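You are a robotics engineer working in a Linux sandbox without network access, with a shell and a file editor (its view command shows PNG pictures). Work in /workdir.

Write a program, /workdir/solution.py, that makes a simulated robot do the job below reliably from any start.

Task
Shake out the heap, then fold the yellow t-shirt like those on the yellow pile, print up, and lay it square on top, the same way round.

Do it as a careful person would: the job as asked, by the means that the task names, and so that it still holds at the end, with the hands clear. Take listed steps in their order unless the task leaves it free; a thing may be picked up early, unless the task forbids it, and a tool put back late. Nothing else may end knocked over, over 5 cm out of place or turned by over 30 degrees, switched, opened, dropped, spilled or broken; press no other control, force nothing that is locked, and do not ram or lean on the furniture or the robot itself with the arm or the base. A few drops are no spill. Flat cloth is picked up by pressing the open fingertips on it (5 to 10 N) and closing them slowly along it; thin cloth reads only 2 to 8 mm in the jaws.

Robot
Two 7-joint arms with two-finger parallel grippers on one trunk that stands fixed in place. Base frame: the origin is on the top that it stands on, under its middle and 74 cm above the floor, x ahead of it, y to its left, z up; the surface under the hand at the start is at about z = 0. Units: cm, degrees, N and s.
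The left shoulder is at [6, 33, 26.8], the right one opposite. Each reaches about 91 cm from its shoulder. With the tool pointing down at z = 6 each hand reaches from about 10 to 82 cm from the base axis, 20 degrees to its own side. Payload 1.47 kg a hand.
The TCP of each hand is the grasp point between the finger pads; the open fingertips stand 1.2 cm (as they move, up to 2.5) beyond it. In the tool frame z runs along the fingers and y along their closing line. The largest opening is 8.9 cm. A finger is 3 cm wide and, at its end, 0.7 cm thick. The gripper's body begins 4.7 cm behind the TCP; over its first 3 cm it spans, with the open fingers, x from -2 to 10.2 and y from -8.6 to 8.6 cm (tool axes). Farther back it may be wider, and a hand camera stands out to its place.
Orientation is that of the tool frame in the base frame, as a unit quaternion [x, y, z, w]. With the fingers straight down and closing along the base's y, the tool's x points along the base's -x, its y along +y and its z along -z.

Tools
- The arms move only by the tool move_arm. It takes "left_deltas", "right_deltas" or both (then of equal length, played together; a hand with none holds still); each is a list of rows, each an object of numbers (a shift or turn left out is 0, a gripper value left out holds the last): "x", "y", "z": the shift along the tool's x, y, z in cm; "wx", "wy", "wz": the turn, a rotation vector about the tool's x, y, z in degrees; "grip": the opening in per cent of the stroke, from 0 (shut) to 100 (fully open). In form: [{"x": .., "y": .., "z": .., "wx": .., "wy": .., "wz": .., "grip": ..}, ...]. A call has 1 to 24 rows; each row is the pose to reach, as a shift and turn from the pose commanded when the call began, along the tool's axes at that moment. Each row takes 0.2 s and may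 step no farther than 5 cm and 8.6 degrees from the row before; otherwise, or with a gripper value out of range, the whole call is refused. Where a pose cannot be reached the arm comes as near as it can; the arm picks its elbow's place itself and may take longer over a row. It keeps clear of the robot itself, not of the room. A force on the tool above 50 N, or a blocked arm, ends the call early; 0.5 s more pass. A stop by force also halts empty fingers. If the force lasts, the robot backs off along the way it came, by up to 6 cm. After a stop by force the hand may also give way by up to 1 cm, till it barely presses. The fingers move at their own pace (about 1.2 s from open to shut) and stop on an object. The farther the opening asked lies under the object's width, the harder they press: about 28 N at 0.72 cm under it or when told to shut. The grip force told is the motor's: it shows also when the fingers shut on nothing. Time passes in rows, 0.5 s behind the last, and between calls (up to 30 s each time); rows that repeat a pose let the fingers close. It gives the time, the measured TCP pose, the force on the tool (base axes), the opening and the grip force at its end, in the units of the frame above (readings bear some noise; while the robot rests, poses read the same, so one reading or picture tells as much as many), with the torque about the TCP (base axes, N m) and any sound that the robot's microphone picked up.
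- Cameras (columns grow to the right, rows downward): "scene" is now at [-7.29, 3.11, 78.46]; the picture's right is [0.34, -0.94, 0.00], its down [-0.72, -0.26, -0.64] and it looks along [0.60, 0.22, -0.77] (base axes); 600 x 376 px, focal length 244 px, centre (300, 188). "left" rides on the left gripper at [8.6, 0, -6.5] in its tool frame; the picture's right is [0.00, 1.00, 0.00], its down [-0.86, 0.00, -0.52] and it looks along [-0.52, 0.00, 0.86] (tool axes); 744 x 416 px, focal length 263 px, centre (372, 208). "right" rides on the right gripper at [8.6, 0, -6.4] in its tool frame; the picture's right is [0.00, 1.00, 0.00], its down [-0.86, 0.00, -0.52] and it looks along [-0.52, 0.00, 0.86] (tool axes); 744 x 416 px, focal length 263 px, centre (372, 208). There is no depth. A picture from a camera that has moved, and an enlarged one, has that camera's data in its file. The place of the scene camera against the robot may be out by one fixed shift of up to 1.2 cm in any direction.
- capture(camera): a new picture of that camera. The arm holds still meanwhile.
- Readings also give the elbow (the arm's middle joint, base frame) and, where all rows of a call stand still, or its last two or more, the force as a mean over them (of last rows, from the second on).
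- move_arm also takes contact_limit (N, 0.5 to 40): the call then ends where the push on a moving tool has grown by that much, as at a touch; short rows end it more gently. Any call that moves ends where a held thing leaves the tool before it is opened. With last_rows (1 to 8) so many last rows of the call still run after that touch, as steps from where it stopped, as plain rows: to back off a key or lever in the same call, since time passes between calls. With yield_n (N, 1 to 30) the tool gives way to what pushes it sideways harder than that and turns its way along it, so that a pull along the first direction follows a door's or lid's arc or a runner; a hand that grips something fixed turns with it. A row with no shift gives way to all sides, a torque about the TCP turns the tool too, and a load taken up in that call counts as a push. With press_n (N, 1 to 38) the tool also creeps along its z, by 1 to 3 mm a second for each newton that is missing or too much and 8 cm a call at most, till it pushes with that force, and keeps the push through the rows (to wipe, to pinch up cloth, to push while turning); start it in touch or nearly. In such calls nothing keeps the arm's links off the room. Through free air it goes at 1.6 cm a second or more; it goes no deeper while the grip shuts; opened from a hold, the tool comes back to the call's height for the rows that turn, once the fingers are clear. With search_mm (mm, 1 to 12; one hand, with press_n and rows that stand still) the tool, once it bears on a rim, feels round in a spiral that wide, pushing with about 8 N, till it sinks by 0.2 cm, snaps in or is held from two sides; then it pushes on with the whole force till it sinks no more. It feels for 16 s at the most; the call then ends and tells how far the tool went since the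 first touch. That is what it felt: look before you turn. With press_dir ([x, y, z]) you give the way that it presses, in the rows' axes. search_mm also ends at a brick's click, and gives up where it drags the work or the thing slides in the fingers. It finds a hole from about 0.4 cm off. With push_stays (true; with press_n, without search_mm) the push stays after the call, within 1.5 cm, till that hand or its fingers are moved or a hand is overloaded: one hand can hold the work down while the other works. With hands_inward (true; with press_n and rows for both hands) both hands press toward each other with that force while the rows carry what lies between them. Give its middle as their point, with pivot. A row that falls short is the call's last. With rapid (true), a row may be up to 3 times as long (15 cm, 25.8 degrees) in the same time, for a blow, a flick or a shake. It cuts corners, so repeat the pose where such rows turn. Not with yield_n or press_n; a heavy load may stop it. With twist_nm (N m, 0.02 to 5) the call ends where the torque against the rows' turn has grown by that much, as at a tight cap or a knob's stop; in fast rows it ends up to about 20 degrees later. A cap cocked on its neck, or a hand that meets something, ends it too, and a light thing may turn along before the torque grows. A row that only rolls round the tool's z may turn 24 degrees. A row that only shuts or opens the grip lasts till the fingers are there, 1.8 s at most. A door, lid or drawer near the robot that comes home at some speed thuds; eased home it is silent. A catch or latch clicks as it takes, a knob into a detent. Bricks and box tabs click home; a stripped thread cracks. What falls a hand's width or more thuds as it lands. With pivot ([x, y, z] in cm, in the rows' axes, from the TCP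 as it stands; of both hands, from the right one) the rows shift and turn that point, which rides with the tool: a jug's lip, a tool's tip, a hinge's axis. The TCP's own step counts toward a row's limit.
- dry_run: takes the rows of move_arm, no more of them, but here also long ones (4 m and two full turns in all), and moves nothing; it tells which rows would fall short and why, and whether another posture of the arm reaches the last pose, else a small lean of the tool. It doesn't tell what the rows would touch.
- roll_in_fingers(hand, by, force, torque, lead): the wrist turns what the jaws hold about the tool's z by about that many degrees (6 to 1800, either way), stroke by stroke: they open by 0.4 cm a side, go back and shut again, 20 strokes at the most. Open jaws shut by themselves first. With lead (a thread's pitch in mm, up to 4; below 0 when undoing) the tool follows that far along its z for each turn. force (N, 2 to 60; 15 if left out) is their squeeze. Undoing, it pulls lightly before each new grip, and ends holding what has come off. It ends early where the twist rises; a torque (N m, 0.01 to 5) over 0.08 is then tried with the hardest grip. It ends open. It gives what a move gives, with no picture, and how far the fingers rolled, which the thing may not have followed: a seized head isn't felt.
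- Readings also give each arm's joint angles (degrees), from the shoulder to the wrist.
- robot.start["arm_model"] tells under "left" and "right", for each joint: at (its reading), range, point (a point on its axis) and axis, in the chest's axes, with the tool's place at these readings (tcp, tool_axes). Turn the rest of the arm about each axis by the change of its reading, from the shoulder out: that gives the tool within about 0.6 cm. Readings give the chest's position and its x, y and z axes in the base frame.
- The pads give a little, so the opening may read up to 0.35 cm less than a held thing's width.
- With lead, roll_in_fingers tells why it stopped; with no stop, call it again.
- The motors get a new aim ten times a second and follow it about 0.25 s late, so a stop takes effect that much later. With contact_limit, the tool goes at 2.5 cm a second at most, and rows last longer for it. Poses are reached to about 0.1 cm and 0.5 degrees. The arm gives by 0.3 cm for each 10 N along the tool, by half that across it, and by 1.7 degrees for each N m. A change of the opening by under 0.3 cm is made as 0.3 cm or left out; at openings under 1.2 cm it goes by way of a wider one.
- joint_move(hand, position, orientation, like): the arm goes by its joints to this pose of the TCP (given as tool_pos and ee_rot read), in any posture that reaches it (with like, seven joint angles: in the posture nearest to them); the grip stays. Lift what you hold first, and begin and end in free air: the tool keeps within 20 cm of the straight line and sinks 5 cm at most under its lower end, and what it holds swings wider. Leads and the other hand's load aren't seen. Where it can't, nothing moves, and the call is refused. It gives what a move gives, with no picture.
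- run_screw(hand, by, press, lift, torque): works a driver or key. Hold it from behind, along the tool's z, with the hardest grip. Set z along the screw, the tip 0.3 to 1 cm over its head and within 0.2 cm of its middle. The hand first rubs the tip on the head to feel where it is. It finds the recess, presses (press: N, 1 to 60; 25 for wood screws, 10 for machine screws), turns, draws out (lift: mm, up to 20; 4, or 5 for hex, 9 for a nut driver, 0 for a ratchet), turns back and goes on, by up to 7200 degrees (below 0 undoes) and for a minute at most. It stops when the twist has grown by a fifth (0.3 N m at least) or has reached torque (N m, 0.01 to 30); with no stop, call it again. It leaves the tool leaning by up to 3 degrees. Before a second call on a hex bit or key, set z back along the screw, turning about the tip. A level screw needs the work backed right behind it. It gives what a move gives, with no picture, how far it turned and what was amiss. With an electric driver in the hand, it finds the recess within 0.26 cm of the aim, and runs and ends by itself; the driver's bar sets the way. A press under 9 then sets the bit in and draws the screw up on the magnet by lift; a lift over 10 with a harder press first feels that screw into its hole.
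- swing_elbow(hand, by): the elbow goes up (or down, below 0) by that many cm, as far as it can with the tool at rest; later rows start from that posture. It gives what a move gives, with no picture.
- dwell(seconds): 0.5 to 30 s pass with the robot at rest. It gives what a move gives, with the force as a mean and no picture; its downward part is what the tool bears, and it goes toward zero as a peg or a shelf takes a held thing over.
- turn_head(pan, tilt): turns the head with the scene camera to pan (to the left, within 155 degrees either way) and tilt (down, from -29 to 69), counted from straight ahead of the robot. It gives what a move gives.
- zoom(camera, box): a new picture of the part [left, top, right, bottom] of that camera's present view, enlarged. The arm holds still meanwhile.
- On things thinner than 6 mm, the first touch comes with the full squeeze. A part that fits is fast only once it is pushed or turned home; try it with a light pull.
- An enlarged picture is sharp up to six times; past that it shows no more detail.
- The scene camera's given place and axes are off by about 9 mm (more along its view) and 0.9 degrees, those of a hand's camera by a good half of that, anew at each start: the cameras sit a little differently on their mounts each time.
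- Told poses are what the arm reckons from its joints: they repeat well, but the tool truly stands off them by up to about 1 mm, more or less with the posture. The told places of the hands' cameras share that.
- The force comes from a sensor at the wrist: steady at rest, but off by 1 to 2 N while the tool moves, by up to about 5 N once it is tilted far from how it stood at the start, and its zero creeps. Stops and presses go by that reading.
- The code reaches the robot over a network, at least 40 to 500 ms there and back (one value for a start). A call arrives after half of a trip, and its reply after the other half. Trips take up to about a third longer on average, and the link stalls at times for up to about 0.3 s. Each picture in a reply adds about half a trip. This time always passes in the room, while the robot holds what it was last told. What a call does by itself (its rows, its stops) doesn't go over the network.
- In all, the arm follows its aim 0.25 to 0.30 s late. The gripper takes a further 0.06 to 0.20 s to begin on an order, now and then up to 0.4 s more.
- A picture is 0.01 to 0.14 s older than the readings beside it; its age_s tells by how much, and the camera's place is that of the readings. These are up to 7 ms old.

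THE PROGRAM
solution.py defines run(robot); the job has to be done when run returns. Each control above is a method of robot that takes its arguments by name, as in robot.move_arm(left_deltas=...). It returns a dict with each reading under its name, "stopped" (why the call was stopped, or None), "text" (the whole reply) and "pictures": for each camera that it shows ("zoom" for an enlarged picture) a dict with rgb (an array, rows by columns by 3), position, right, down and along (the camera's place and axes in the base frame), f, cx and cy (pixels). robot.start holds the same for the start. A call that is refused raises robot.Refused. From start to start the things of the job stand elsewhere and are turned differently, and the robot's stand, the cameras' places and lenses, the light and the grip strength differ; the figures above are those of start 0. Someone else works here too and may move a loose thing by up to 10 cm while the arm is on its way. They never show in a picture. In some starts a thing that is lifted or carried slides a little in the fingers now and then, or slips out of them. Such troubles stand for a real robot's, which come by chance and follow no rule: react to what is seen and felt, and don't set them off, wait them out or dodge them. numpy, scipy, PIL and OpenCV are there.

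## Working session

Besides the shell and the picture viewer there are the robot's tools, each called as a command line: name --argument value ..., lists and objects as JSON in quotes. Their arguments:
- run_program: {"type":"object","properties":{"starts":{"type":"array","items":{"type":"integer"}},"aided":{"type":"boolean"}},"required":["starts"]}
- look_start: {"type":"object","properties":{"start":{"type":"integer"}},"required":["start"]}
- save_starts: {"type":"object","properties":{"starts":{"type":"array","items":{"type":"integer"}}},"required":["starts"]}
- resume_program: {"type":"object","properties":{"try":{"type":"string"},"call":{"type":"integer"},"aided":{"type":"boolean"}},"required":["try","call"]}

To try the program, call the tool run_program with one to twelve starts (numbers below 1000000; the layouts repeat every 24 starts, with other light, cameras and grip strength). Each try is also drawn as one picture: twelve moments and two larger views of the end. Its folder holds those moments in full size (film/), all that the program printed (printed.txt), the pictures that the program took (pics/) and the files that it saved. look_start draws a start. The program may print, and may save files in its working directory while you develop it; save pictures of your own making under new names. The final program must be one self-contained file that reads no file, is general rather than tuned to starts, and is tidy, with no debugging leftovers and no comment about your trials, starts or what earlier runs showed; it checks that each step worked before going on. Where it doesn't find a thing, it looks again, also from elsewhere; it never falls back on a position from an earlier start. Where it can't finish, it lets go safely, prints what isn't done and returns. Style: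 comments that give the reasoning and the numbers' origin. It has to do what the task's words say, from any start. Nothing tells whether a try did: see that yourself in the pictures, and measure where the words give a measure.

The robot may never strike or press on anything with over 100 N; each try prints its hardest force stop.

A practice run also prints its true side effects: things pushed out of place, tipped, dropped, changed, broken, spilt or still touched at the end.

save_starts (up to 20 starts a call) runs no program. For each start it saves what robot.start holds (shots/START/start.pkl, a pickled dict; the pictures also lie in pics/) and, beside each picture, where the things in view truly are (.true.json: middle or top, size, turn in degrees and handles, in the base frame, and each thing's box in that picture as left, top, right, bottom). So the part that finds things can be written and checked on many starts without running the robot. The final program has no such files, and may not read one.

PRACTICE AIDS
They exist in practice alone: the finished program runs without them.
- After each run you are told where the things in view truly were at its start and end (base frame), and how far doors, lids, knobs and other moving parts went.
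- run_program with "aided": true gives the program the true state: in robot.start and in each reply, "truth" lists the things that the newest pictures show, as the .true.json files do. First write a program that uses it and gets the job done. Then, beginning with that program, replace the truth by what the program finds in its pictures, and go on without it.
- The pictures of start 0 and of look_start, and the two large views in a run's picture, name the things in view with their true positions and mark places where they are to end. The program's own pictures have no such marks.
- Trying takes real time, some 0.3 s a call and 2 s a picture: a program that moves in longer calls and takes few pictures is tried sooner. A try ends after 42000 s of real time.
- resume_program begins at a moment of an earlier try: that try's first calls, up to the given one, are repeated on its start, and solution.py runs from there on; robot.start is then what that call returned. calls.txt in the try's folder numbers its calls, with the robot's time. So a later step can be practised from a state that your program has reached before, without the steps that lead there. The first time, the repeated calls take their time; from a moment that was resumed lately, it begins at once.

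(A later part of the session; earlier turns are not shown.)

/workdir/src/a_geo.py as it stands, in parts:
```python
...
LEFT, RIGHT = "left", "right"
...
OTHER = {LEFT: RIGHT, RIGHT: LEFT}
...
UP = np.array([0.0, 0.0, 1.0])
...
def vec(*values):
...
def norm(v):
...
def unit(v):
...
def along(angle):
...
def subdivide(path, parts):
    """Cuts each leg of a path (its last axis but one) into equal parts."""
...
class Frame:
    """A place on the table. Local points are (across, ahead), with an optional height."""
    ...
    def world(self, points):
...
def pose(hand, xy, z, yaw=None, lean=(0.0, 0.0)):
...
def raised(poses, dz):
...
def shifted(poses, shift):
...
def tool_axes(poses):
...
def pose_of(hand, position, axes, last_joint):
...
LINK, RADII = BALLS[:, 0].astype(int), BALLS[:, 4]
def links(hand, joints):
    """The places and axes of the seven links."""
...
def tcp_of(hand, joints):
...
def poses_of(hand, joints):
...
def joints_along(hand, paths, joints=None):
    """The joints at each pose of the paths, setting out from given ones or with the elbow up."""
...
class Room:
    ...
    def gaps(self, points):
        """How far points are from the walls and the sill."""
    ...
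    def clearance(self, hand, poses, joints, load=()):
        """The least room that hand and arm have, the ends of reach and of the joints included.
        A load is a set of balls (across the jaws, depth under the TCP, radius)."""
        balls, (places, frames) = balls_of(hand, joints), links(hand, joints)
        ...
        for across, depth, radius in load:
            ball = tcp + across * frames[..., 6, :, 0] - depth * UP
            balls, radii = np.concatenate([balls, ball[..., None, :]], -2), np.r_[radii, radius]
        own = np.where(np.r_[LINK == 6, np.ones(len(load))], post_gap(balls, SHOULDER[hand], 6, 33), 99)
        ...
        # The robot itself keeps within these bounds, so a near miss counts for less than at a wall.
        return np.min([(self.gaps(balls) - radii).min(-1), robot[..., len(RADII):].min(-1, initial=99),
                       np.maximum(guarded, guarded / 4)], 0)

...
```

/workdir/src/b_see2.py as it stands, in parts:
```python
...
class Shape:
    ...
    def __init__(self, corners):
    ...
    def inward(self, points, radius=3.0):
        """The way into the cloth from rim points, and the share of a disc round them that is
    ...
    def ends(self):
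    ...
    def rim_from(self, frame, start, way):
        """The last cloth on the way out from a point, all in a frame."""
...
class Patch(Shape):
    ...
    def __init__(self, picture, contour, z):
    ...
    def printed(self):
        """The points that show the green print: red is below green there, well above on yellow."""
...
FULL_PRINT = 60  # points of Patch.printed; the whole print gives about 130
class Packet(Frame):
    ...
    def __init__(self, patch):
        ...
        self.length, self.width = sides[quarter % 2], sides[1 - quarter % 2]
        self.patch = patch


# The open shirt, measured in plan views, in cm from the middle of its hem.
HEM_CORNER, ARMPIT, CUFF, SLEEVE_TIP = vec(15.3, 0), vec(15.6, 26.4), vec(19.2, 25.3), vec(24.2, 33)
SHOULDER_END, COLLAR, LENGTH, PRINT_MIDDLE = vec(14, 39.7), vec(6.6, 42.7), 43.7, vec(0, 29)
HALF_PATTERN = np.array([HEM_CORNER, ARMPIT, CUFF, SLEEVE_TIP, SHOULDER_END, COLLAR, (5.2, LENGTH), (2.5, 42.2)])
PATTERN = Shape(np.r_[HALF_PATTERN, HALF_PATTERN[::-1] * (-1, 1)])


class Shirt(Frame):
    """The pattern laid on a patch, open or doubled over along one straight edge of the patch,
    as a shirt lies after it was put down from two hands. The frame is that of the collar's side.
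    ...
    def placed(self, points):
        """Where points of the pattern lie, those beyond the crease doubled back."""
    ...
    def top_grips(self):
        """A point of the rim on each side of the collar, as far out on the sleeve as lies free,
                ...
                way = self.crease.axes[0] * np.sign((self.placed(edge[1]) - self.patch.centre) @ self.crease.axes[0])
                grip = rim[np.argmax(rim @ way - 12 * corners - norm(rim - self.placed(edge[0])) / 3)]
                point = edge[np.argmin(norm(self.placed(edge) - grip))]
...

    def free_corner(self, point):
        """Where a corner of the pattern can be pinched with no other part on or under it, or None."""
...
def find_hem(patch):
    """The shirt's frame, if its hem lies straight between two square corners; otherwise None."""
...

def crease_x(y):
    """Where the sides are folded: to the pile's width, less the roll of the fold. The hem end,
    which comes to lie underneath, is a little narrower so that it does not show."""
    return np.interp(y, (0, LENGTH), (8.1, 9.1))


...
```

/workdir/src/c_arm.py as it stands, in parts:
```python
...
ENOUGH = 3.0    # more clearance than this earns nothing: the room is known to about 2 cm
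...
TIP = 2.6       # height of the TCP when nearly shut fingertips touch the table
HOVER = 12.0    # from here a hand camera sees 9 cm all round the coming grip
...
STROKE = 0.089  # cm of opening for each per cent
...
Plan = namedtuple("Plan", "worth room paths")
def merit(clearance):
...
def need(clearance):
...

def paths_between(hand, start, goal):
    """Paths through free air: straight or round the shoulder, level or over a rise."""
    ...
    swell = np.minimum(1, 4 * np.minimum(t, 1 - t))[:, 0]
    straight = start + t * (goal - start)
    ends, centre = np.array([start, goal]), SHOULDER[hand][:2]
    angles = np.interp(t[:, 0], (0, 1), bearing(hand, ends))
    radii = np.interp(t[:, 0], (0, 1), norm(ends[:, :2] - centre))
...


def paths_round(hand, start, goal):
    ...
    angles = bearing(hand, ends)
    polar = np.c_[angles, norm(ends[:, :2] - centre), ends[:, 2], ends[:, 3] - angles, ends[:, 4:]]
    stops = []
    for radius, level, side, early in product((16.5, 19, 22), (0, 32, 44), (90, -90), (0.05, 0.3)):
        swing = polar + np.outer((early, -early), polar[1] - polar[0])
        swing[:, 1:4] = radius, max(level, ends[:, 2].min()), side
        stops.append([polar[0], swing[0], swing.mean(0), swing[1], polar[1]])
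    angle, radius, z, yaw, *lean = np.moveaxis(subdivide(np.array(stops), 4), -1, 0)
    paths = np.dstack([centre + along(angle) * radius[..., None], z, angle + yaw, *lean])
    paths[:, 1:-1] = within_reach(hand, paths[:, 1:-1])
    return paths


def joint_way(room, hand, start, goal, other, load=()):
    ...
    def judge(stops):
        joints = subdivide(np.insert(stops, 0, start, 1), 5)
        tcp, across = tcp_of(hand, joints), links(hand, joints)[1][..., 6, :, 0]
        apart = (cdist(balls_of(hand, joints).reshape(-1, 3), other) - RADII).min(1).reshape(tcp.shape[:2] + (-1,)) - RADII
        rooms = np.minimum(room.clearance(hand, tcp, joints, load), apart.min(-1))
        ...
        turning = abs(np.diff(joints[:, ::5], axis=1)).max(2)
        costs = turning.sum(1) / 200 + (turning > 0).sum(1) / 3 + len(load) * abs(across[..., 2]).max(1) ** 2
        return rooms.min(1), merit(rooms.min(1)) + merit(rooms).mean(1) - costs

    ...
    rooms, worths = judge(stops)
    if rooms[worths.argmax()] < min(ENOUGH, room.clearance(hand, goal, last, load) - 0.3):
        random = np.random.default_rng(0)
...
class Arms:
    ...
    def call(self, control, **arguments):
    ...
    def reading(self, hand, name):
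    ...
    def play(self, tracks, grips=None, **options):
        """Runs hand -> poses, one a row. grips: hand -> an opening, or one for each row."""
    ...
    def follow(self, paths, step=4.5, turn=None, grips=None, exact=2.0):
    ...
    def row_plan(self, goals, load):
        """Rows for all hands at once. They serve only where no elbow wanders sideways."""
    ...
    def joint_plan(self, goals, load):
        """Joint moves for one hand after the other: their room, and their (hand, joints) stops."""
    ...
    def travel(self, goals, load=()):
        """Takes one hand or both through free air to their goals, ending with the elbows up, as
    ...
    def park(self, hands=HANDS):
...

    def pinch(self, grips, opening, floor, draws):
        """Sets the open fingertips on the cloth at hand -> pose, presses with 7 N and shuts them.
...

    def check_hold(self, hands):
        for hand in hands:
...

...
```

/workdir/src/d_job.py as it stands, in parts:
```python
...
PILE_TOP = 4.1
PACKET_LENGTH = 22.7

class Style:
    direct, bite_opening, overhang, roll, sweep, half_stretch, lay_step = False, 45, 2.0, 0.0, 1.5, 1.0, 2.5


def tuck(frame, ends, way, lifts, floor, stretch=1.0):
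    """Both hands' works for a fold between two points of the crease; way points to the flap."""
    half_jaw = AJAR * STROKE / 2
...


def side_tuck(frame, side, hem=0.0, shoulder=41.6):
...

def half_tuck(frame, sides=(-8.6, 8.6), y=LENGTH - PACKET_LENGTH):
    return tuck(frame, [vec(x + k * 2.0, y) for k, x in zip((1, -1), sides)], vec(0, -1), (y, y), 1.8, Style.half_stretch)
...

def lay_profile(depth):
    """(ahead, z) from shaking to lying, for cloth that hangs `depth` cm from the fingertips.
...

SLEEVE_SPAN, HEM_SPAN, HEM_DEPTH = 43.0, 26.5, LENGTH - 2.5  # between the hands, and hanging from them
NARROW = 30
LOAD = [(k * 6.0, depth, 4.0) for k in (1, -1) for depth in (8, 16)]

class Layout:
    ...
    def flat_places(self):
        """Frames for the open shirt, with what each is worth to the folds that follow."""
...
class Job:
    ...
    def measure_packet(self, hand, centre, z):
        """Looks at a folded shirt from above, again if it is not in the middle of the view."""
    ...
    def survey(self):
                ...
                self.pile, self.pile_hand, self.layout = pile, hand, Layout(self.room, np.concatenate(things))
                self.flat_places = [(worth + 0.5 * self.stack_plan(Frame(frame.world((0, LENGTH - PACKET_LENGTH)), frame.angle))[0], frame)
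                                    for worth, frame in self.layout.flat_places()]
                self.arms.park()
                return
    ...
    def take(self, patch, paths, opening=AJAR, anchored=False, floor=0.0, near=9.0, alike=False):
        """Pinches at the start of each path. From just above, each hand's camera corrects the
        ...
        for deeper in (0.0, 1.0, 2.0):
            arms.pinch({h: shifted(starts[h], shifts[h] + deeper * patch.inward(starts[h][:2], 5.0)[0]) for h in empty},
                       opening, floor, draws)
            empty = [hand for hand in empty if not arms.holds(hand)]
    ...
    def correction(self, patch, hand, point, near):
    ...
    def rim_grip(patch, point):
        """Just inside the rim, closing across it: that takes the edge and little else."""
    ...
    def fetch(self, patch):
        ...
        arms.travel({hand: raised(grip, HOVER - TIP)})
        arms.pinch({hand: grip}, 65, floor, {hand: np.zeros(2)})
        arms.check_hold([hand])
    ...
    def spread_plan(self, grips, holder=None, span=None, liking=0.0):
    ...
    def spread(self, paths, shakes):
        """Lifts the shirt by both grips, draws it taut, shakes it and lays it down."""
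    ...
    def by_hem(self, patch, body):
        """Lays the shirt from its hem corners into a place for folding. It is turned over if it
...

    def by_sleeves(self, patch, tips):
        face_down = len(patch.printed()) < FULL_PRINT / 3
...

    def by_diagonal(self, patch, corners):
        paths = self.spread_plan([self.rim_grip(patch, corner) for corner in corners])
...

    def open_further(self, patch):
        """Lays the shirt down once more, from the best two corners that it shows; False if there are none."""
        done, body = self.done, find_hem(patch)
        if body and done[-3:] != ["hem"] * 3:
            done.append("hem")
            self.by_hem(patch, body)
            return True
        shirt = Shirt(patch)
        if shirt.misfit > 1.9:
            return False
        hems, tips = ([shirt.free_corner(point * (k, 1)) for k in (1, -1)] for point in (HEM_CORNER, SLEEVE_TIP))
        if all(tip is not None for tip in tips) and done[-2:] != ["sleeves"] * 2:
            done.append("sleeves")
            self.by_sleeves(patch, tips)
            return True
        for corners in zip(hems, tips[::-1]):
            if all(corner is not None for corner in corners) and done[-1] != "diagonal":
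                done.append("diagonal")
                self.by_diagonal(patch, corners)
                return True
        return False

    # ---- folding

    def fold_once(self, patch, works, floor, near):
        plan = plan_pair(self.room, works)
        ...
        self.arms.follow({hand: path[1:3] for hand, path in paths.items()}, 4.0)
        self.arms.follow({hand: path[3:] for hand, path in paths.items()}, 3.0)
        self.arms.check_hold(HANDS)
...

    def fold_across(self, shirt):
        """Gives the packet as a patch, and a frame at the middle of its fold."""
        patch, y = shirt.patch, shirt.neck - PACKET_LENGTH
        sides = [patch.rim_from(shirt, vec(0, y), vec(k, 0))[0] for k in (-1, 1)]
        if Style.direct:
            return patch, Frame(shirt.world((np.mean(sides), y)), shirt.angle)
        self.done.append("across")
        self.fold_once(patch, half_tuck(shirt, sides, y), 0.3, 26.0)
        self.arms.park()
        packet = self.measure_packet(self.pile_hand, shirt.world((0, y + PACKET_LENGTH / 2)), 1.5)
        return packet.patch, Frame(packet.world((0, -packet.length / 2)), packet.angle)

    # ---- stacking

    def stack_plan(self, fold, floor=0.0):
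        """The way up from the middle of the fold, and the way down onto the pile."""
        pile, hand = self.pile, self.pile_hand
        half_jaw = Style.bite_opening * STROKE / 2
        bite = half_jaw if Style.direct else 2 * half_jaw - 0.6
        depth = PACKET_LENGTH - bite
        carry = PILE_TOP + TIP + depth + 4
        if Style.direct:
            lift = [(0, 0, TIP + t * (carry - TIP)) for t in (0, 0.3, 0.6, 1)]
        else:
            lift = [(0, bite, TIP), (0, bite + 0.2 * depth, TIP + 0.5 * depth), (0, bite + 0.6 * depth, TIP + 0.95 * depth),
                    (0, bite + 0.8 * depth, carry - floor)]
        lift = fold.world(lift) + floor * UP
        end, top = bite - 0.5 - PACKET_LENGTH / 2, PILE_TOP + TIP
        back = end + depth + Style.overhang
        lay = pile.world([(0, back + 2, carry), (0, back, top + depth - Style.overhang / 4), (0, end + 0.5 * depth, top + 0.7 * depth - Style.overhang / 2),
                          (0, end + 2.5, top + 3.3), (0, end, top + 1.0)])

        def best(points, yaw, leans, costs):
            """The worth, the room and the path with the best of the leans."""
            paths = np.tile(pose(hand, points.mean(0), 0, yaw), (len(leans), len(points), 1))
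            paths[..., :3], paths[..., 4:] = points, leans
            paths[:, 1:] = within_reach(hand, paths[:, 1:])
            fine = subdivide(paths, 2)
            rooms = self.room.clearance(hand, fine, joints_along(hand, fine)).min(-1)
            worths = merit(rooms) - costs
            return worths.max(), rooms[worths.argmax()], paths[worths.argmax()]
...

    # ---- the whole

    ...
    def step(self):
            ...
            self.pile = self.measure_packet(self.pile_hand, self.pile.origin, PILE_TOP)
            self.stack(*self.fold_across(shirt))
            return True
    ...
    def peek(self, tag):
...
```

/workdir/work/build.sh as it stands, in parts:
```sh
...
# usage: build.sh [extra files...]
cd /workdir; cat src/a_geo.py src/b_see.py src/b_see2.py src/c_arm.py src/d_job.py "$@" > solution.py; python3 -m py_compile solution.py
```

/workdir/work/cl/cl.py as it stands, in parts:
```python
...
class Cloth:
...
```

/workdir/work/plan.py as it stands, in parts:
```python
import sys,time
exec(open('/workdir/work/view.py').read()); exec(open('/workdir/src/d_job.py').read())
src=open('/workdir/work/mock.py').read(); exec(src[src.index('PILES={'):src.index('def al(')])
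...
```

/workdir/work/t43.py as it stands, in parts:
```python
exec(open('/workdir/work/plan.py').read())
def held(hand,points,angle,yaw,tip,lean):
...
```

View /workdir/work/a.png

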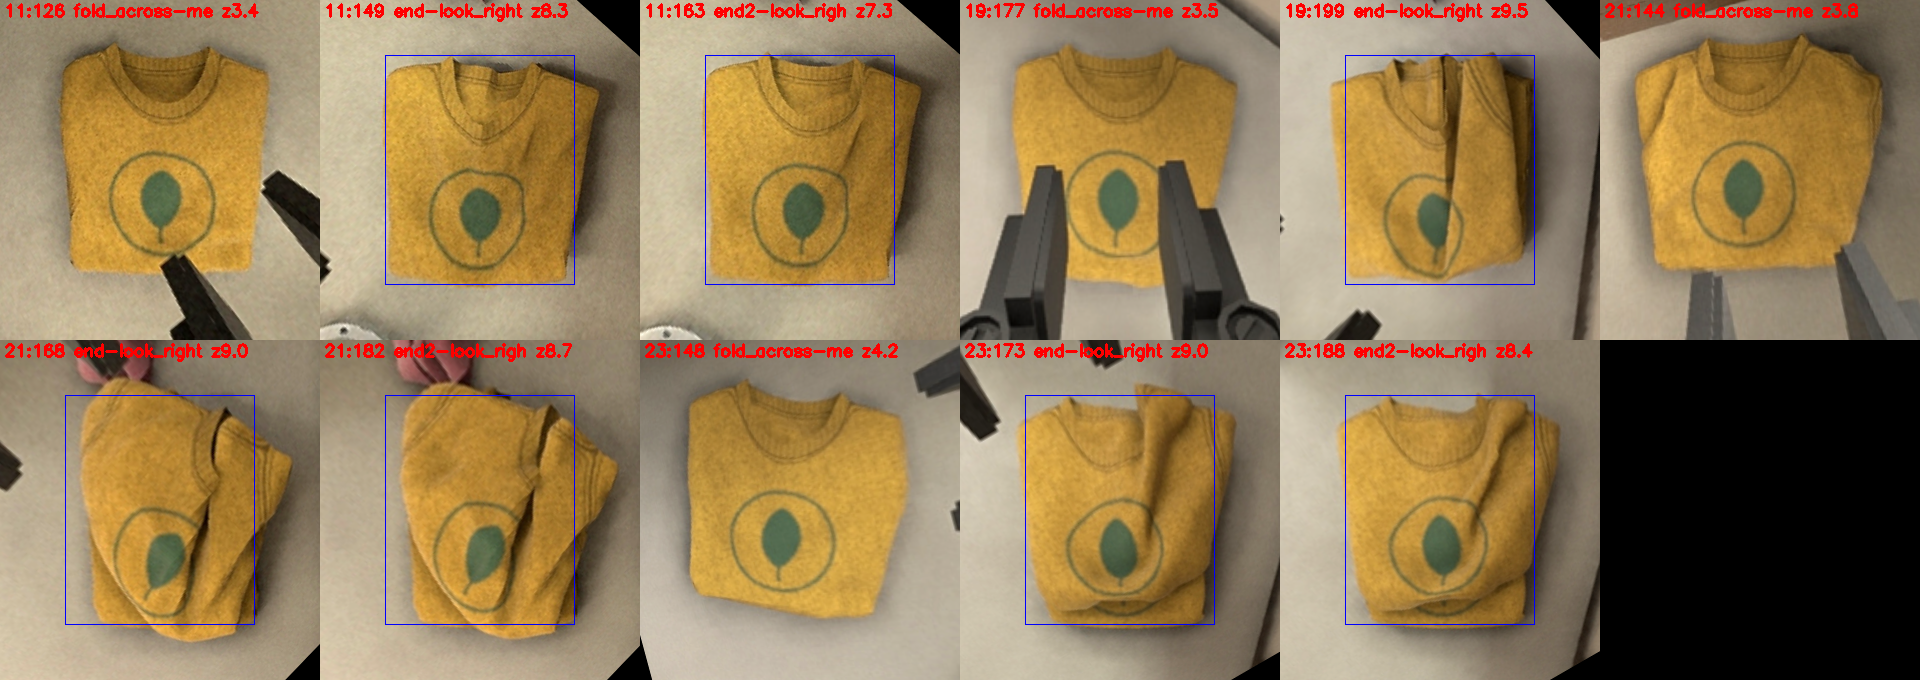

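```bash
cd /workdir
python3 - <<'E'
import re
def sub(f,a,b,n=1):
    s=open(f).read(); assert s.count(a)>=1,(f,a); assert n==0 or s.count(a)==n,(f,a,s.count(a)); open(f,'w').write(s.replace(a,b))
A,B,C,D='src/a_geo.py','src/b_see2.py','src/c_arm.py','src/d_job.py'
# geometry: load follows the jaws; the table counts for all but the fingertips
sub(A,"""            ball = tcp + across * frames[..., 6, :, 0] - depth * UP
""","""            ball = tcp + 3 * frames[..., 6, :, 2] + across * unit(np.cross(frames[..., 6, :, 1], UP)) - depth * UP
""")
sub(A,"""A load is a set of balls (across the jaws, depth under the TCP, radius).""","""A load is a set of balls (across the jaws, depth under the fingertips, radius).""")
sub(A,"""        return np.min([(self.gaps(balls) - radii).min(-1), robot""","""        table = 2 * (balls[..., :len(RADII), 2] - RADII)[..., RADII > 2].min(-1)
        return np.min([(self.gaps(balls) - radii).min(-1), table, robot""")
# travel: the lean turns with the tool
sub(C,'''def paths_between(hand, start, goal):''','''def leans_between(start, goal, t, yaws):
    """Leans that blend from one pose's to another's while they turn with the tool."""
    first, last = (complex(*p[4:]) * np.exp(1j * np.radians(yaws - p[3])) for p in (start, goal))
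    blend = first + t * (last - first)
    return np.stack([blend.real, blend.imag], -1)


def paths_between(hand, start, goal):''')
sub(C,"""    straight = start + t * (goal - start)
""","""    straight = start + t * (goal - start)
    straight[:, 4:] = leans_between(start, goal, t[:, 0], straight[:, 3])
""")
sub(C,"""    polar = np.c_[angles, norm(ends[:, :2] - centre), ends[:, 2], ends[:, 3] - angles, ends[:, 4:]]""",
"""    polar = np.c_[angles, norm(ends[:, :2] - centre), ends[:, 2], ends[:, 3] - angles, (0, 1), (1, 1)]""")
sub(C,"""    for radius, level, side, early in product((16.5, 19, 22), (0, 32, 44), (90, -90), (0.05, 0.3)):
        swing = polar + np.outer((early, -early), polar[1] - polar[0])
        swing[:, 1:4] = radius, max(level, ends[:, 2].min()), side
""","""    for radius, level, side, early, leaning in product((16.5, 19, 22), (0, 32, 44), (90, -90), (0.05, 0.3), (0, 1)):
        swing = polar + np.outer((early, -early), polar[1] - polar[0])
        swing[:, [1, 2, 3, 5]] = radius, max(level, ends[:, 2].min()), side, leaning
""")
sub(C,"""    angle, radius, z, yaw, *lean = np.moveaxis(subdivide(np.array(stops), 4), -1, 0)
    paths = np.dstack([centre + along(angle) * radius[..., None], z, angle + yaw, *lean])
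""","""    angle, radius, z, yaw, t, leaning = np.moveaxis(subdivide(np.array(stops), 4), -1, 0)
    paths = np.dstack([centre + along(angle) * radius[..., None], z, angle + yaw,
                       leans_between(start, goal, t, angle + yaw) * leaning[..., None]])
""")
sub(C,"""        tcp, across = tcp_of(hand, joints), links(hand, joints)[1][..., 6, :, 0]
""","""        tcp, upward = tcp_of(hand, joints), links(hand, joints)[1][..., 6, 2, :]
""")
sub(C,"""        costs = turning.sum(1) / 200 + (turning > 0).sum(1) / 3 + len(load) * abs(across[..., 2]).max(1) ** 2
""","""        # A load should keep hanging the same way from the jaws.
        tilted = norm(upward - np.linspace(upward[0, 0], upward[0, -1], upward.shape[1])) ** 2
        costs = turning.sum(1) / 200 + (turning > 0).sum(1) / 3 + len(load) * (tilted.max(1) + tilted.mean(1))
""")
sub(C,"    if rooms[worths.argmax()] < min(ENOUGH,","    if load or rooms[worths.argmax()] < min(ENOUGH,")
# pinch: poses at contact height, draws in space
s=open(C).read(); a=s.index("    def pinch("); b=s.index("    def check_hold")
s=s[:a]+'''    def pinch(self, grips, opening, draws):
        """Sets the open fingertips on the cloth at hand -> pose, presses with 7 N and shuts them.
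        Meanwhile each hand slides by its draw, which can keep one finger in its place."""
        self.follow({h: [raised(p, 3.5), raised(p, 0.7)] for h, p in grips.items()}, 2.5, grips=dict.fromkeys(grips, opening))
        press, rows = {"press_n": 7}, {}
        if len(grips) == 1:
            press["press_dir"] = (-UP @ self.axes(*grips)).tolist()
        for _ in range(3):
            self.call("move_arm", **press, **{hand + "_deltas": [{}] * 3 for hand in grips})
            if all(self.reading(hand, "force")[2] > 3 for hand in grips):
                break
        for hand in grips:
            x, y, z = (draws[hand] @ self.axes(hand)).tolist()
            rows[hand + "_deltas"] = [{"x": x * t, "y": y * t, "z": z * t, "grip": opening * (1.0 - shut)}
                                      for t, shut in ((0.15, 0.25), (0.4, 0.5), (0.65, 0.75), (0.9, 1), (1, 1), (1, 1))]
        self.call("move_arm", **press, **rows)

'''+s[b:]
open(C,'w').write(s)
sub(D,"""            arms.pinch({h: shifted(starts[h], shifts[h] + deeper * patch.inward(starts[h][:2], 5.0)[0]) for h in empty},
                       opening, floor, draws)""","""            grips = {h: shifted(raised(starts[h], floor), shifts[h] + deeper * patch.inward(starts[h][:2], 5.0)[0]) for h in empty}
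            arms.pinch(grips, opening, {hand: np.r_[draw, 0] for hand, draw in draws.items()})""")
sub(D,"arms.pinch({hand: grip}, 65, floor, {hand: np.zeros(2)})","arms.pinch({hand: grip}, 65, {hand: np.zeros(3)})")
# vision
sub(B,"""                grip = rim[np.argmax(rim @ way - 12 * corners - norm(rim - self.placed(edge[0])) / 3)]""",
"""                at_collar = norm(rim - self.placed(COLLAR * (k, 1))) < 4.5
                grip = rim[np.argmax(rim @ way - 12 * corners - norm(rim - self.placed(edge[0])) / 3 - 9 * at_collar)]""")
sub(B,"""        self.patch = patch


# The open shirt""","""        self.patch = patch
        # A box would follow one side if the sides are not parallel, so the middle line is fitted.
        ys = np.linspace(-0.36, 0.3, 6) * self.length
        for _ in range(2):
            self.sides = np.array([[patch.rim_from(self, vec(0, y), vec(k, 0))[0] for k in (-1, 1)] for y in ys])
            slope, x = np.polyfit(ys, self.sides.mean(1), 1)
            super().__init__(self.world((x, 0)), self.angle - np.degrees(np.arctan(slope)))
        edge = np.mean([patch.rim_from(self, vec(x, 0), vec(0, -1))[1] for x in (-2, 0, 2)])
        self.fold = Frame(self.world((0, edge)), self.angle)


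# The open shirt""")
sub(B,"return np.interp(y, (0, LENGTH), (8.1, 9.1))","return np.interp(y, (0, LENGTH), Style.crease)")
s=open(D).read(); a=s.index("class Style"); b=s.index("def tuck")
s=s[:a]+s[b:]; open(D,'w').write(s)
sub(B,"def crease_x(y):",'''class Style:
    crease, tuck_step = (8.6, 7.6), 3.0
    grip_lean, opening, bite, up_lean, lean, overhang, low, lay_step = 8, 60, 3.8, 50, 50, 2.0, 0.7, 2.5


def crease_x(y):''')
# job
s=open(D).read(); a=s.index("def half_tuck"); b=s.index("def lay_profile")
s=s[:a]+'''def half_tuck(frame, sides=(-8.2, 8.2), y=LENGTH - PACKET_LENGTH, lift=LENGTH - PACKET_LENGTH):
    return tuck(frame, [vec(x + k * 1.8, y) for k, x in zip((1, -1), sides)], vec(0, -1), (lift, lift), 1.8, 0.0)


def all_tucks(frame, sides=(1, -1)):
    return [side_tuck(frame, k) for k in sides] + [half_tuck(frame)]


# The ways to hold a packet by its fold: the tool's yaw, and how far it is tipped about the closing line.
HOLDS = np.array(list(product((90, -90), (0, 10, -10, 20, -20, 30, -30, 40, -40))), float)


def packet_ways(room, hand, fold, stops, scales):
    """For each hold, the poses that take the shut fingertips through stops (ahead of the fold,
    height, lean toward the collar). Where room is short the leans are scaled down, at a cost."""
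    yaws = fold.angle + HOLDS[:, :1]
    upright = tool_axes(np.c_[np.zeros((len(HOLDS), 3)), yaws, HOLDS[:, 1:] * along(yaws[:, 0])])
    ahead, z, lean = np.transpose(stops)
    turns = np.outer(lean * np.array(scales), np.r_[fold.axes[0], 0])
    axes = Rotation.from_rotvec(turns, degrees=True).as_matrix() @ upright[:, None]
    tcp = np.tile(fold.world(np.c_[0 * z, ahead, z]), (len(scales), 1)) - TIP * axes[..., 2]
    paths = pose_of(hand, tcp.reshape(-1, 3), axes.reshape(-1, 3, 3), 0).reshape(-1, len(stops), 6)
    paths[..., 3] = np.degrees(np.unwrap(np.radians(paths[..., 3])))
    fine = subdivide(paths, 2)
    rooms = room.clearance(hand, fine, joints_along(hand, fine)).min(-1).reshape(len(HOLDS), -1)
    worths = merit(rooms) - 8 * (1 - np.mean(scales, 1))
    best = np.arange(len(HOLDS)) * len(scales) + worths.argmax(1)
    return Plan(worths.max(1), rooms.ravel()[best], paths[best])


def lifting_ways(room, hand, fold, floor):
    bite, lean, g = Style.bite, Style.up_lean, Style.grip_lean * (floor == 0)
    depth = PACKET_LENGTH - bite
    mid = (g + lean) / 2
    stops = [(bite, floor + 0.5, g), (bite + 0.3, floor + 3, (g + mid) / 2), (bite + 1.5, floor + 6, lean), (bite + 0.2 * depth, floor + 0.55 * depth, lean),
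             (bite + 0.55 * depth, floor + 0.95 * depth, lean), (bite + 0.7 * depth, PILE_TOP + depth + 4, lean)]
    return packet_ways(room, hand, fold, stops, [[1] + [k] * 5 for k in (1, 0.7, 0.4, 0)])


def laying_ways(room, hand, fold, floor):
    lean, end = Style.lean, Style.bite - 0.5
    depth, last = PACKET_LENGTH - Style.bite, min(lean, 45)
    back = end + depth + Style.overhang - 2.5 * np.sin(np.radians(lean))
    stops = [(back, PILE_TOP + depth + 4, Style.up_lean), (back, floor + depth + 3, lean), (back, floor + depth - 0.5, lean),
             (end + 0.5 * depth - 0.5, floor + Style.low * depth - 1, lean), (end + 2.5, floor + 3.8, last), (end, floor + 1.4, last), (end - 4, floor + 3.5, last)]
    return packet_ways(room, hand, fold, stops, [np.r_[a, a, a, (a + b) / 2, b, b, b] for a, b in ((1, 1), (1, 0.6), (1, 0.2), (0.6, 0.6), (0.6, 0), (0, 0))])


def carry_plan(up, down):
    """The tool holds the packet alike at both ends, so that it hangs straight."""
    worths = np.minimum(up.worth, down.worth) + 0.3 * (up.worth + down.worth) - (HOLDS[:, 1] / 16) ** 2
    best = worths.argmax()
    return Plan(worths[best], min(up.room[best], down.room[best]), (up.paths[best], down.paths[best]))


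'''+s[b:]
a=s.index("    def fold_across"); b=s.index("    # ---- the whole")
s=s[:a]+'''    def fold_across(self, shirt):
        patch, y = shirt.patch, shirt.neck - PACKET_LENGTH
        sides = [patch.rim_from(shirt, vec(0, y), vec(k, 0))[0] for k in (-1, 1)]
        self.done.append("across")
        self.fold_once(patch, half_tuck(shirt, sides, y, y), 0.3, 26.0, Style.tuck_step)
        self.arms.park([OTHER[self.pile_hand]])
        return self.measure_packet(self.pile_hand, shirt.world((0, y + PACKET_LENGTH / 2)), 1.5)

    def respread(self, packet):
        """Hangs the packet from both ends of its fold and lays it down again, which drops pleats out."""
        sides = [packet.patch.rim_from(packet.fold, vec(0, 3), vec(k, 0))[0] for k in (-1, 1)]
        self.fold_once(packet.patch, half_tuck(packet.fold, sides, 1.0, PACKET_LENGTH - 1), 0.3, 14.0)
        self.arms.park([OTHER[self.pile_hand]])
        return self.measure_packet(self.pile_hand, packet.origin, 1.5)

    # ---- stacking

    def pile_fold(self):
        return Frame(self.pile.world((0, -PACKET_LENGTH / 2)), self.pile.angle)

    def move_packet(self, patch, source, floor, goal, goal_floor):
        arms, hand = self.arms, self.pile_hand
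        plan = carry_plan(lifting_ways(self.room, hand, source, floor), laying_ways(self.room, hand, goal, goal_floor))
        need(plan.room)
        up, down = plan.paths
        # The inner finger keeps its place on the packet while the outer one sweeps the fold in.
        closing = tool_axes(up[0])[:, 1]
        draw = closing * np.sign(closing[:2] @ source.axes[1]) * (1, 1, -1) * Style.opening * STROKE / 2
        start = up[0] - np.r_[draw, 0, 0, 0]
        arms.travel({hand: raised(start, HOVER - TIP)})
        shift = self.correction(patch, hand, source.origin, 12.0) if patch else np.zeros(2)
        arms.pinch({hand: shifted(start, shift)}, Style.opening, {hand: draw})
        arms.check_hold([hand])
        self.peek("gripped")
        arms.follow({hand: shifted(up[1:], shift)}, 3.5)
        arms.check_hold([hand])
        self.peek("lifted")
        if norm(source.origin - goal.origin) > 10:
            arms.travel({hand: down[0]}, LOAD)
            arms.check_hold([hand])
        arms.follow({hand: down[:2]}, 3.5)
        self.peek("over")
        arms.follow({hand: down[2:-1]}, Style.lay_step)
        # The lower finger stays clear of the pile as the jaws open, and is drawn out level.
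        rise = 0.3 + 1.6 * abs(arms.axes(hand)[2, 1])
        back, z = np.transpose([(0.2, 0.3 * rise), (0.5, 0.7 * rise), (1, rise), (1.3, rise), (2.3, rise + 0.5), (3.5, rise + 0.7),
                                (4.7, rise + 1.2), (5, 5.5), (5, 9.5)])
        arms.play({hand: arms.pose(hand) + np.c_[np.outer(-back, goal.axes[1]), z, np.zeros((len(z), 3))]}, {hand: 36})

    def stack(self, packet):
        self.done.append("stack")
        self.move_packet(packet.patch, packet.fold, 0.0, self.pile_fold(), PILE_TOP)

'''+s[b:]
open(D,'w').write(s)
sub(D,"def fold_once(self, patch, works, floor, near):","def fold_once(self, patch, works, floor, near, step=3.0):")
sub(D,"self.arms.follow({hand: path[3:] for hand, path in paths.items()}, 3.0)","self.arms.follow({hand: path[3:] for hand, path in paths.items()}, step)")
sub(D,"self.stack(*self.fold_across(shirt))","self.stack(self.fold_across(shirt))")
sub(D,"""                self.flat_places = [(worth + 0.5 * self.stack_plan(Frame(frame.world((0, LENGTH - PACKET_LENGTH)), frame.angle))[0], frame)
                                    for worth, frame in self.layout.flat_places()]
""","""                down, self.flat_places = laying_ways(self.room, hand, self.pile_fold(), PILE_TOP), []
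                for worth, frame in self.layout.flat_places():
                    up = lifting_ways(self.room, hand, Frame(frame.world((0, LENGTH - PACKET_LENGTH)), frame.angle), 0.0)
                    self.flat_places.append((worth + 0.5 * carry_plan(up, down).worth, frame))
""")
sub(D,"LOAD = [(k * 6.0, depth, 4.0) for k in (1, -1) for depth in (8, 16)]","LOAD = [(k * 6.0, depth, 4.0) for k in (1, -1) for depth in (5, 14)]")
s=open(D).read(); a=s.index("    def by_sleeves"); b=s.index("    def by_diagonal")
s=s[:a]+'''    def by_sleeves(self, patch, tips, span):
        face_down = len(patch.printed()) < FULL_PRINT / 3
        paths = self.spread_plan([self.rim_grip(patch, tip) for tip in tips], span=span - 5, liking=2 if face_down else -2)
        self.take(patch, paths)
        self.spread(paths, 1)

'''+s[b:]
a=s.index("    def open_further"); b=s.index("    # ---- folding")
s=s[:a]+'''    def open_further(self, patch):
        """Lays the shirt down once more, from the best two corners that it shows; False if there are none."""
        done, body, shirt = self.done, find_hem(patch), Shirt(patch)
        known = shirt.misfit < 2.4
        tops = known and done[-2:] != ["sleeves"] * 2 and shirt.top_grips()
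        # What the hem's corners have left crooked, though print up, lies at the hem itself.
        again = done[-1] == "hem" and tops and len(patch.printed()) > FULL_PRINT
        if body and not again and done[-3:] != ["hem"] * 3:
            done.append("hem")
            self.by_hem(patch, body)
            return True
        if tops:
            done.append("sleeves")
            self.by_sleeves(patch, *tops)
            return True
        for k in (1, -1):
            corners = [shirt.free_corner(point) for point in (HEM_CORNER * (k, 1), SLEEVE_TIP * (-k, 1))]
            if known and all(corner is not None for corner in corners) and done[-1] != "diagonal":
                done.append("diagonal")
                self.by_diagonal(patch, corners)
                return True
        return False

'''+s[b:]
s=s.replace("SLEEVE_SPAN, HEM_SPAN, HEM_DEPTH = 43.0, 26.5, LENGTH - 2.5","HEM_SPAN, HEM_DEPTH = 26.5, LENGTH - 2.5")
open(D,'w').write(s)
E
cat > work/t45.py <<'E'
"""carry plans for the best flat places of each layout"""
exec(open('/workdir/work/plan.py').read())
for s in map(int,sys.argv[1:]):
    j=job_of(s); t=time.time(); down=laying_ways(j.room,RIGHT,j.pile_fold(),PILE_TOP); out=[]
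    for w,f in places(s,j):
        fold=Frame(f.world((0,21)),f.angle); p=carry_plan(lifting_ways(j.room,RIGHT,fold,0.0),down); out.append((w+.5*p.worth,w,f,p))
    out.sort(key=lambda o:-o[0]); t=time.time()-t
    for tot,w,f,p in out[:2]:
        up,dn=p.paths; A=FakeArms(j.room); A.q[RIGHT]=joints_along(RIGHT,subdivide(up,3))[-1]; A.pose=lambda h: poses_of(h,A.q[h])
        t2=time.time(); rows=A.row_plan({RIGHT:dn[0]},LOAD); clear,moves=A.joint_plan({RIGHT:dn[0]},LOAD)
        Q=subdivide(np.array([A.q[RIGHT]]+[m[1] for m in moves]),6); U=links(RIGHT,Q)[1][:,6,2]; dev=np.degrees(np.arccos(np.clip(U@U[0],-1,1)))
        ln=np.degrees(np.arcsin(U[:,1]*np.sign(U[0,1])))
        R=tool_axes(rows.paths[RIGHT])[:,2]; rdev=np.degrees(np.arccos(np.clip(R@R[0],-1,1))).max()
        print(f'{s:2d} ang {f.angle:4d} w {w:4.1f} carry {p.worth:4.1f} room {p.room:4.1f} tip {norm(up[0,4:]):2.0f} up {norm(up[-1,4:]):2.0f} dn {norm(dn[2,4:]):2.0f}/{norm(dn[-1,4:]):2.0f} | rows {rows.room:4.1f} dev {rdev:2.0f} | joint {clear:4.1f} legs {len(moves)} dev {dev.max():2.0f} minlean {ln.min():3.0f} | cpu {t:.1f} {time.time()-t2:.1f}')
E
rm -f /tmp/places*.pkl; export OMP_NUM_THREADS=1; (python3 work/t45.py $(seq 0 11) > /tmp/a1 2>&1 & python3 work/t45.py $(seq 12 23) > /tmp/a2 2>&1; wait); cat /tmp/a1 /tmp/a2
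```

```text
 0 ang  120 w  0.2 carry -4.5 room  1.8 tip 31 up 56 dn 56/31 | rows  7.9 dev  0 | joint  5.9 legs 1 dev  4 minlean  47 | cpu 7.2 1.1
 0 ang  135 w  0.1 carry -4.5 room  1.8 tip 31 up 56 dn 56/31 | rows  7.9 dev  0 | joint  6.3 legs 1 dev  4 minlean  47 | cpu 7.2 1.1
Traceback (most recent call last):
  File "/workdir/work/t45.py", line 4, in <module>
    j=job_of(s); t=time.time(); down=laying_ways(j.room,RIGHT,j.pile_fold(),PILE_TOP); out=[]
  File "<string>", line 11, in job_of
  File "<string>", line 243, in __init__
TypeError: __main__.vec() argument after * must be an iterable, not numpy.float64
12 ang   15 w  0.3 carry  4.4 room  5.3 tip 13 up 51 dn 51/46 | rows -1.1 dev  0 | joint  2.9 legs 3 dev 36 minlean  17 | cpu 7.3 1.1
12 ang -120 w -0.2 carry  4.8 room  3.6 tip  8 up 50 dn 50/45 | rows -1.3 dev  0 | joint  3.0 legs 3 dev 26 minlean  25 | cpu 7.3 1.1
Traceback (most recent call last):
  File "/workdir/work/t45.py", line 4, in <module>
    j=job_of(s); t=time.time(); down=laying_ways(j.room,RIGHT,j.pile_fold(),PILE_TOP); out=[]
  File "<string>", line 11, in job_of
  File "<string>", line 243, in __init__
TypeError: __main__.vec() argument after * must be an iterable, not numpy.float64
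```

```bash
cd /workdir; sed -i 's/R=tool_axes(rows.paths\[RIGHT\])\[:,2\]; rdev=np.degrees(np.arccos(np.clip(R@R\[0\]/RR=tool_axes(rows.paths[RIGHT])[:,2]; rdev=np.degrees(np.arccos(np.clip(RR@RR[0]/' work/t45.py; export OMP_NUM_THREADS=1; (python3 work/t45.py $(seq 0 11) > /tmp/a1 2>&1 & python3 work/t45.py $(seq 12 23) > /tmp/a2 2>&1; wait); cat /tmp/a1 /tmp/a2; grep -h places runs/015_start0/log.txt runs/015_start14/log.txt | cut -c1-600
```

```text
 0 ang  120 w  0.2 carry -4.5 room  1.8 tip 31 up 56 dn 56/31 | rows  7.9 dev  0 | joint  5.9 legs 1 dev  4 minlean  47 | cpu 0.4 1.2
 0 ang  135 w  0.1 carry -4.5 room  1.8 tip 31 up 56 dn 56/31 | rows  7.9 dev  0 | joint  6.3 legs 1 dev  4 minlean  47 | cpu 0.4 1.2
 1 ang   30 w -0.4 carry  4.4 room  3.6 tip 13 up 51 dn 51/46 | rows -1.2 dev  0 | joint  3.3 legs 3 dev 43 minlean  12 | cpu 7.3 1.2
 1 ang   75 w -0.4 carry  4.4 room  3.7 tip 13 up 51 dn 51/46 | rows -9.0 dev  0 | joint  3.3 legs 3 dev  5 minlean  48 | cpu 7.3 1.2
 2 ang -180 w  0.3 carry  3.2 room  2.1 tip 13 up 51 dn 51/46 | rows  7.0 dev  0 | joint  6.2 legs 1 dev  8 minlean  43 | cpu 7.1 1.1
 2 ang  120 w  0.3 carry  3.2 room  2.1 tip 13 up 51 dn 51/46 | rows  5.7 dev  0 | joint  4.2 legs 1 dev  4 minlean  46 | cpu 7.1 1.2
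 3 ang   30 w -0.2 carry  4.4 room  3.6 tip 13 up 51 dn 51/46 | rows -1.2 dev  0 | joint  3.1 legs 4 dev 36 minlean  20 | cpu 6.9 1.1
 3 ang  -75 w -1.0 carry  4.4 room  4.9 tip 13 up 51 dn 51/46 | rows -1.3 dev  0 | joint  3.2 legs 3 dev 32 minlean  19 | cpu 6.9 1.1
 4 ang   30 w -0.3 carry  4.4 room  3.6 tip 13 up 51 dn 51/46 | rows -0.9 dev  0 | joint  3.0 legs 3 dev 36 minlean  18 | cpu 6.5 1.1
 4 ang   75 w -0.6 carry  4.4 room  3.4 tip 13 up 51 dn 51/46 | rows -1.3 dev 14 | joint  3.2 legs 4 dev  8 minlean  44 | cpu 6.5 1.1
 5 ang  120 w  0.3 carry  4.4 room  3.2 tip 13 up 51 dn 51/46 | rows  4.1 dev  0 | joint  7.0 legs 2 dev  1 minlean  49 | cpu 6.9 1.1
 5 ang -180 w  0.2 carry  4.4 room  3.2 tip 13 up 51 dn 51/46 | rows  8.0 dev  0 | joint  7.0 legs 2 dev  1 minlean  49 | cpu 6.9 1.1
 6 ang   30 w -0.2 carry  4.4 room  3.6 tip 13 up 51 dn 51/46 | rows -1.4 dev  0 | joint  3.0 legs 3 dev 41 minlean  13 | cpu 7.0 1.2
 6 ang   75 w -0.4 carry  4.4 room  3.7 tip 13 up 51 dn 51/46 | rows -9.0 dev  0 | joint  3.2 legs 4 dev  8 minlean  43 | cpu 7.0 1.2
 7 ang -180 w  0.3 carry  4.4 room  3.6 tip 13 up 51 dn 51/46 | rows -9.0 dev  0 | joint  3.1 legs 1 dev  5 minlean  45 | cpu 7.3 1.1
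 7 ang  120 w  0.0 carry  4.4 room  3.6 tip 13 up 51 dn 51/46 | rows -9.0 dev  0 | joint  4.2 legs 2 dev  1 minlean  49 | cpu 7.3 1.1
 8 ang   15 w  0.3 carry  4.4 room  4.0 tip 13 up 51 dn 51/46 | rows -1.0 dev  0 | joint  2.9 legs 3 dev 37 minlean  16 | cpu 7.3 1.2
 8 ang   30 w -0.1 carry  4.4 room  3.7 tip 13 up 51 dn 51/46 | rows -1.3 dev  0 | joint  3.0 legs 3 dev 39 minlean  16 | cpu 7.3 1.2
 9 ang   15 w  0.3 carry  4.4 room  5.3 tip 13 up 51 dn 51/46 | rows -1.3 dev  0 | joint  3.0 legs 3 dev 41 minlean  13 | cpu 7.3 1.2
 9 ang -120 w -0.2 carry  4.8 room  3.6 tip  8 up 50 dn 50/45 | rows -1.5 dev  0 | joint  3.1 legs 4 dev 27 minlean  23 | cpu 7.3 1.1
10 ang   30 w -0.4 carry  4.4 room  3.6 tip 13 up 51 dn 51/46 | rows -1.3 dev 10 | joint  3.1 legs 4 dev 42 minlean  12 | cpu 7.0 1.2
10 ang   75 w -0.4 carry  4.4 room  3.7 tip 13 up 51 dn 51/46 | rows -9.0 dev  0 | joint  3.2 legs 3 dev  5 minlean  45 | cpu 7.0 1.1
11 ang -180 w  0.3 carry  3.0 room  2.8 tip 21 up 53 dn 53/48 | rows  3.8 dev  0 | joint  4.3 legs 1 dev  7 minlean  45 | cpu 6.9 1.1
11 ang  120 w  0.2 carry  3.0 room  2.8 tip 21 up 53 dn 53/48 | rows  4.3 dev  0 | joint  3.5 legs 1 dev  4 minlean  46 | cpu 6.9 1.1
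12 ang   15 w  0.3 carry  4.4 room  5.3 tip 13 up 51 dn 51/46 | rows -1.1 dev  0 | joint  2.9 legs 3 dev 36 minlean  17 | cpu 0.4 1.2
12 ang -120 w -0.2 carry  4.8 room  3.6 tip  8 up 50 dn 50/45 | rows -1.3 dev  0 | joint  3.0 legs 3 dev 26 minlean  25 | cpu 0.4 1.2
13 ang  -90 w -0.4 carry  4.4 room  3.3 tip 13 up 51 dn 51/46 | rows -9.0 dev  0 | joint  3.5 legs 2 dev  5 minlean  45 | cpu 6.8 1.2
13 ang  -75 w -0.5 carry  4.4 room  3.3 tip 13 up 51 dn 51/46 | rows  3.1 dev  0 | joint  4.4 legs 2 dev  7 minlean  43 | cpu 6.8 1.2
14 ang   15 w  0.3 carry  4.4 room  5.3 tip 13 up 51 dn 51/46 | rows -1.2 dev  0 | joint  3.1 legs 3 dev 40 minlean  13 | cpu 7.1 1.1
14 ang -120 w -0.2 carry  4.8 room  3.6 tip  8 up 50 dn 50/45 | rows -1.1 dev  0 | joint  3.0 legs 3 dev 24 minlean  26 | cpu 7.1 1.1
15 ang   75 w -0.3 carry  4.4 room  3.9 tip 13 up 51 dn 51/46 | rows -9.0 dev  0 | joint  3.2 legs 4 dev  4 minlean  48 | cpu 7.0 1.1
15 ang  -75 w -1.0 carry  4.8 room  5.3 tip  8 up 50 dn 50/45 | rows -1.4 dev  0 | joint  3.1 legs 3 dev 24 minlean  27 | cpu 7.0 1.1
16 ang  105 w  0.0 carry  4.8 room  4.4 tip  8 up 50 dn 50/45 | rows -9.0 dev 20 | joint  4.1 legs 2 dev  1 minlean  49 | cpu 7.0 1.1
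16 ang  -90 w -0.2 carry  4.8 room  4.4 tip  8 up 50 dn 50/45 | rows -9.0 dev  0 | joint  3.9 legs 2 dev  4 minlean  46 | cpu 7.0 1.1
17 ang  120 w -0.1 carry  4.8 room  4.0 tip  8 up 50 dn 50/45 | rows -9.0 dev  5 | joint  5.1 legs 2 dev  0 minlean  50 | cpu 6.9 1.1
17 ang  -75 w -0.1 carry  4.8 room  4.0 tip  8 up 50 dn 50/45 | rows -9.0 dev  0 | joint  4.1 legs 2 dev  6 minlean  45 | cpu 6.9 1.1
18 ang  120 w  0.3 carry  4.8 room  5.3 tip  8 up 50 dn 50/45 | rows  3.9 dev  0 | joint  6.9 legs 2 dev  1 minlean  49 | cpu 7.0 1.2
18 ang -180 w  0.2 carry  4.8 room  5.3 tip  8 up 50 dn 50/45 | rows  7.3 dev  0 | joint  7.0 legs 2 dev  1 minlean  49 | cpu 7.0 1.1
19 ang  120 w  0.3 carry  4.8 room  4.5 tip  8 up 50 dn 50/45 | rows  5.3 dev  0 | joint  5.4 legs 2 dev  1 minlean  49 | cpu 7.2 1.2
19 ang -180 w  0.3 carry  4.8 room  4.5 tip  8 up 50 dn 50/45 | rows  7.9 dev  0 | joint  7.0 legs 2 dev  1 minlean  49 | cpu 7.2 1.1
20 ang -180 w  0.3 carry  4.8 room  3.4 tip  8 up 50 dn 50/45 | rows  3.8 dev  0 | joint  3.8 legs 2 dev  1 minlean  49 | cpu 7.2 1.2
20 ang  120 w  0.1 carry  4.8 room  3.4 tip  8 up 50 dn 50/45 | rows  3.8 dev  0 | joint  3.8 legs 2 dev  1 minlean  49 | cpu 7.2 1.1
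21 ang   75 w -0.4 carry  4.4 room  3.7 tip 13 up 51 dn 51/46 | rows -0.4 dev 14 | joint  3.3 legs 4 dev  6 minlean  46 | cpu 7.5 1.2
21 ang   30 w -0.4 carry  4.4 room  3.6 tip 13 up 51 dn 51/46 | rows -1.2 dev 35 | joint  2.9 legs 3 dev 36 minlean  16 | cpu 7.5 1.2
22 ang  120 w  0.2 carry  1.2 room  1.4 tip 21 up 53 dn 53/48 | rows  3.3 dev  0 | joint  3.3 legs 2 dev  1 minlean  50 | cpu 7.3 1.2
22 ang -105 w -0.1 carry  1.2 room  1.4 tip 21 up 53 dn 53/48 | rows  3.3 dev  0 | joint  3.3 legs 2 dev  7 minlean  45 | cpu 7.3 1.2
23 ang   30 w -0.2 carry  4.4 room  3.6 tip 13 up 51 dn 51/46 | rows -1.1 dev  0 | joint  3.1 legs 3 dev 41 minlean  12 | cpu 7.2 1.2
23 ang  -75 w -0.9 carry  4.8 room  3.9 tip  8 up 50 dn 50/45 | rows -1.1 dev  0 | joint  3.0 legs 3 dev 31 minlean  19 | cpu 7.2 1.1
places [(4.7, -180, [37.0, 7.0]), (5.4, -165, [38.0, 11.0]), (5.7, -150, [35.0, 9.0]), (5.0, -135, [36.0, 3.0]), (5.9, -120, [39.0, 2.0]), (5.9, -105, [41.0, 5.0]), (5.9, -90, [42.0, 8.0]), (4.5, -75, [36.0, 3.0]), (5.2, -60, [40.0, 5.0]), (5.2, -45, [40.0, 6.0]), (5.2, -30, [40.0, 7.0]), (4.2, -15, [41.0, 8.0]), (4.5, 0, [42.0, 6.0]), (4.8, 15, [42.0, 3.0]), (5.9, 30, [40.0, 5.0]), (5.9, 45, [40.0, 5.0]), (5.9, 60, [40.0, 6.0]), (5.9, 75, [42.0, 11.0]), (5.9, 90, [44.0, 13.0]), (5.3, 105, [39.0, 2.0]), (5.3, 120, [40.0, 4.0]), (5.2, 135, [39.0, 5.0]), (3.5, 150, [38.0, 10.0]), (4.9, 165, [38.
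places [(-1.3, -180, [6.0, 4.0]), (4.7, -165, [35.0, 11.0]), (5.4, -150, [35.0, 9.0]), (4.9, -135, [37.0, -0.0]), (5.5, -120, [37.0, 4.0]), (5.5, -105, [38.0, 6.0]), (4.2, -90, [36.0, 6.0]), (3.1, -75, [32.0, 2.0]), (2.9, -60, [36.0, 7.0]), (2.4, -45, [38.0, 10.0]), (2.8, -30, [37.0, 9.0]), (2.8, -15, [38.0, 9.0]), (3.6, 0, [38.0, 10.0]), (4.3, 15, [38.0, 8.0]), (5.5, 30, [40.0, 5.0]), (5.5, 45, [40.0, 5.0]), (5.5, 60, [40.0, 6.0]), (5.5, 75, [39.0, 9.0]), (1.4, 90, [32.0, 8.0]), (0.4, 105, [32.0, 8.0]), (1.6, 120, [34.0, 9.0]), (2.7, 135, [36.0, 10.0]), (2.6, 150, [37.0, 13.0]), (1.1, 165, [3
```

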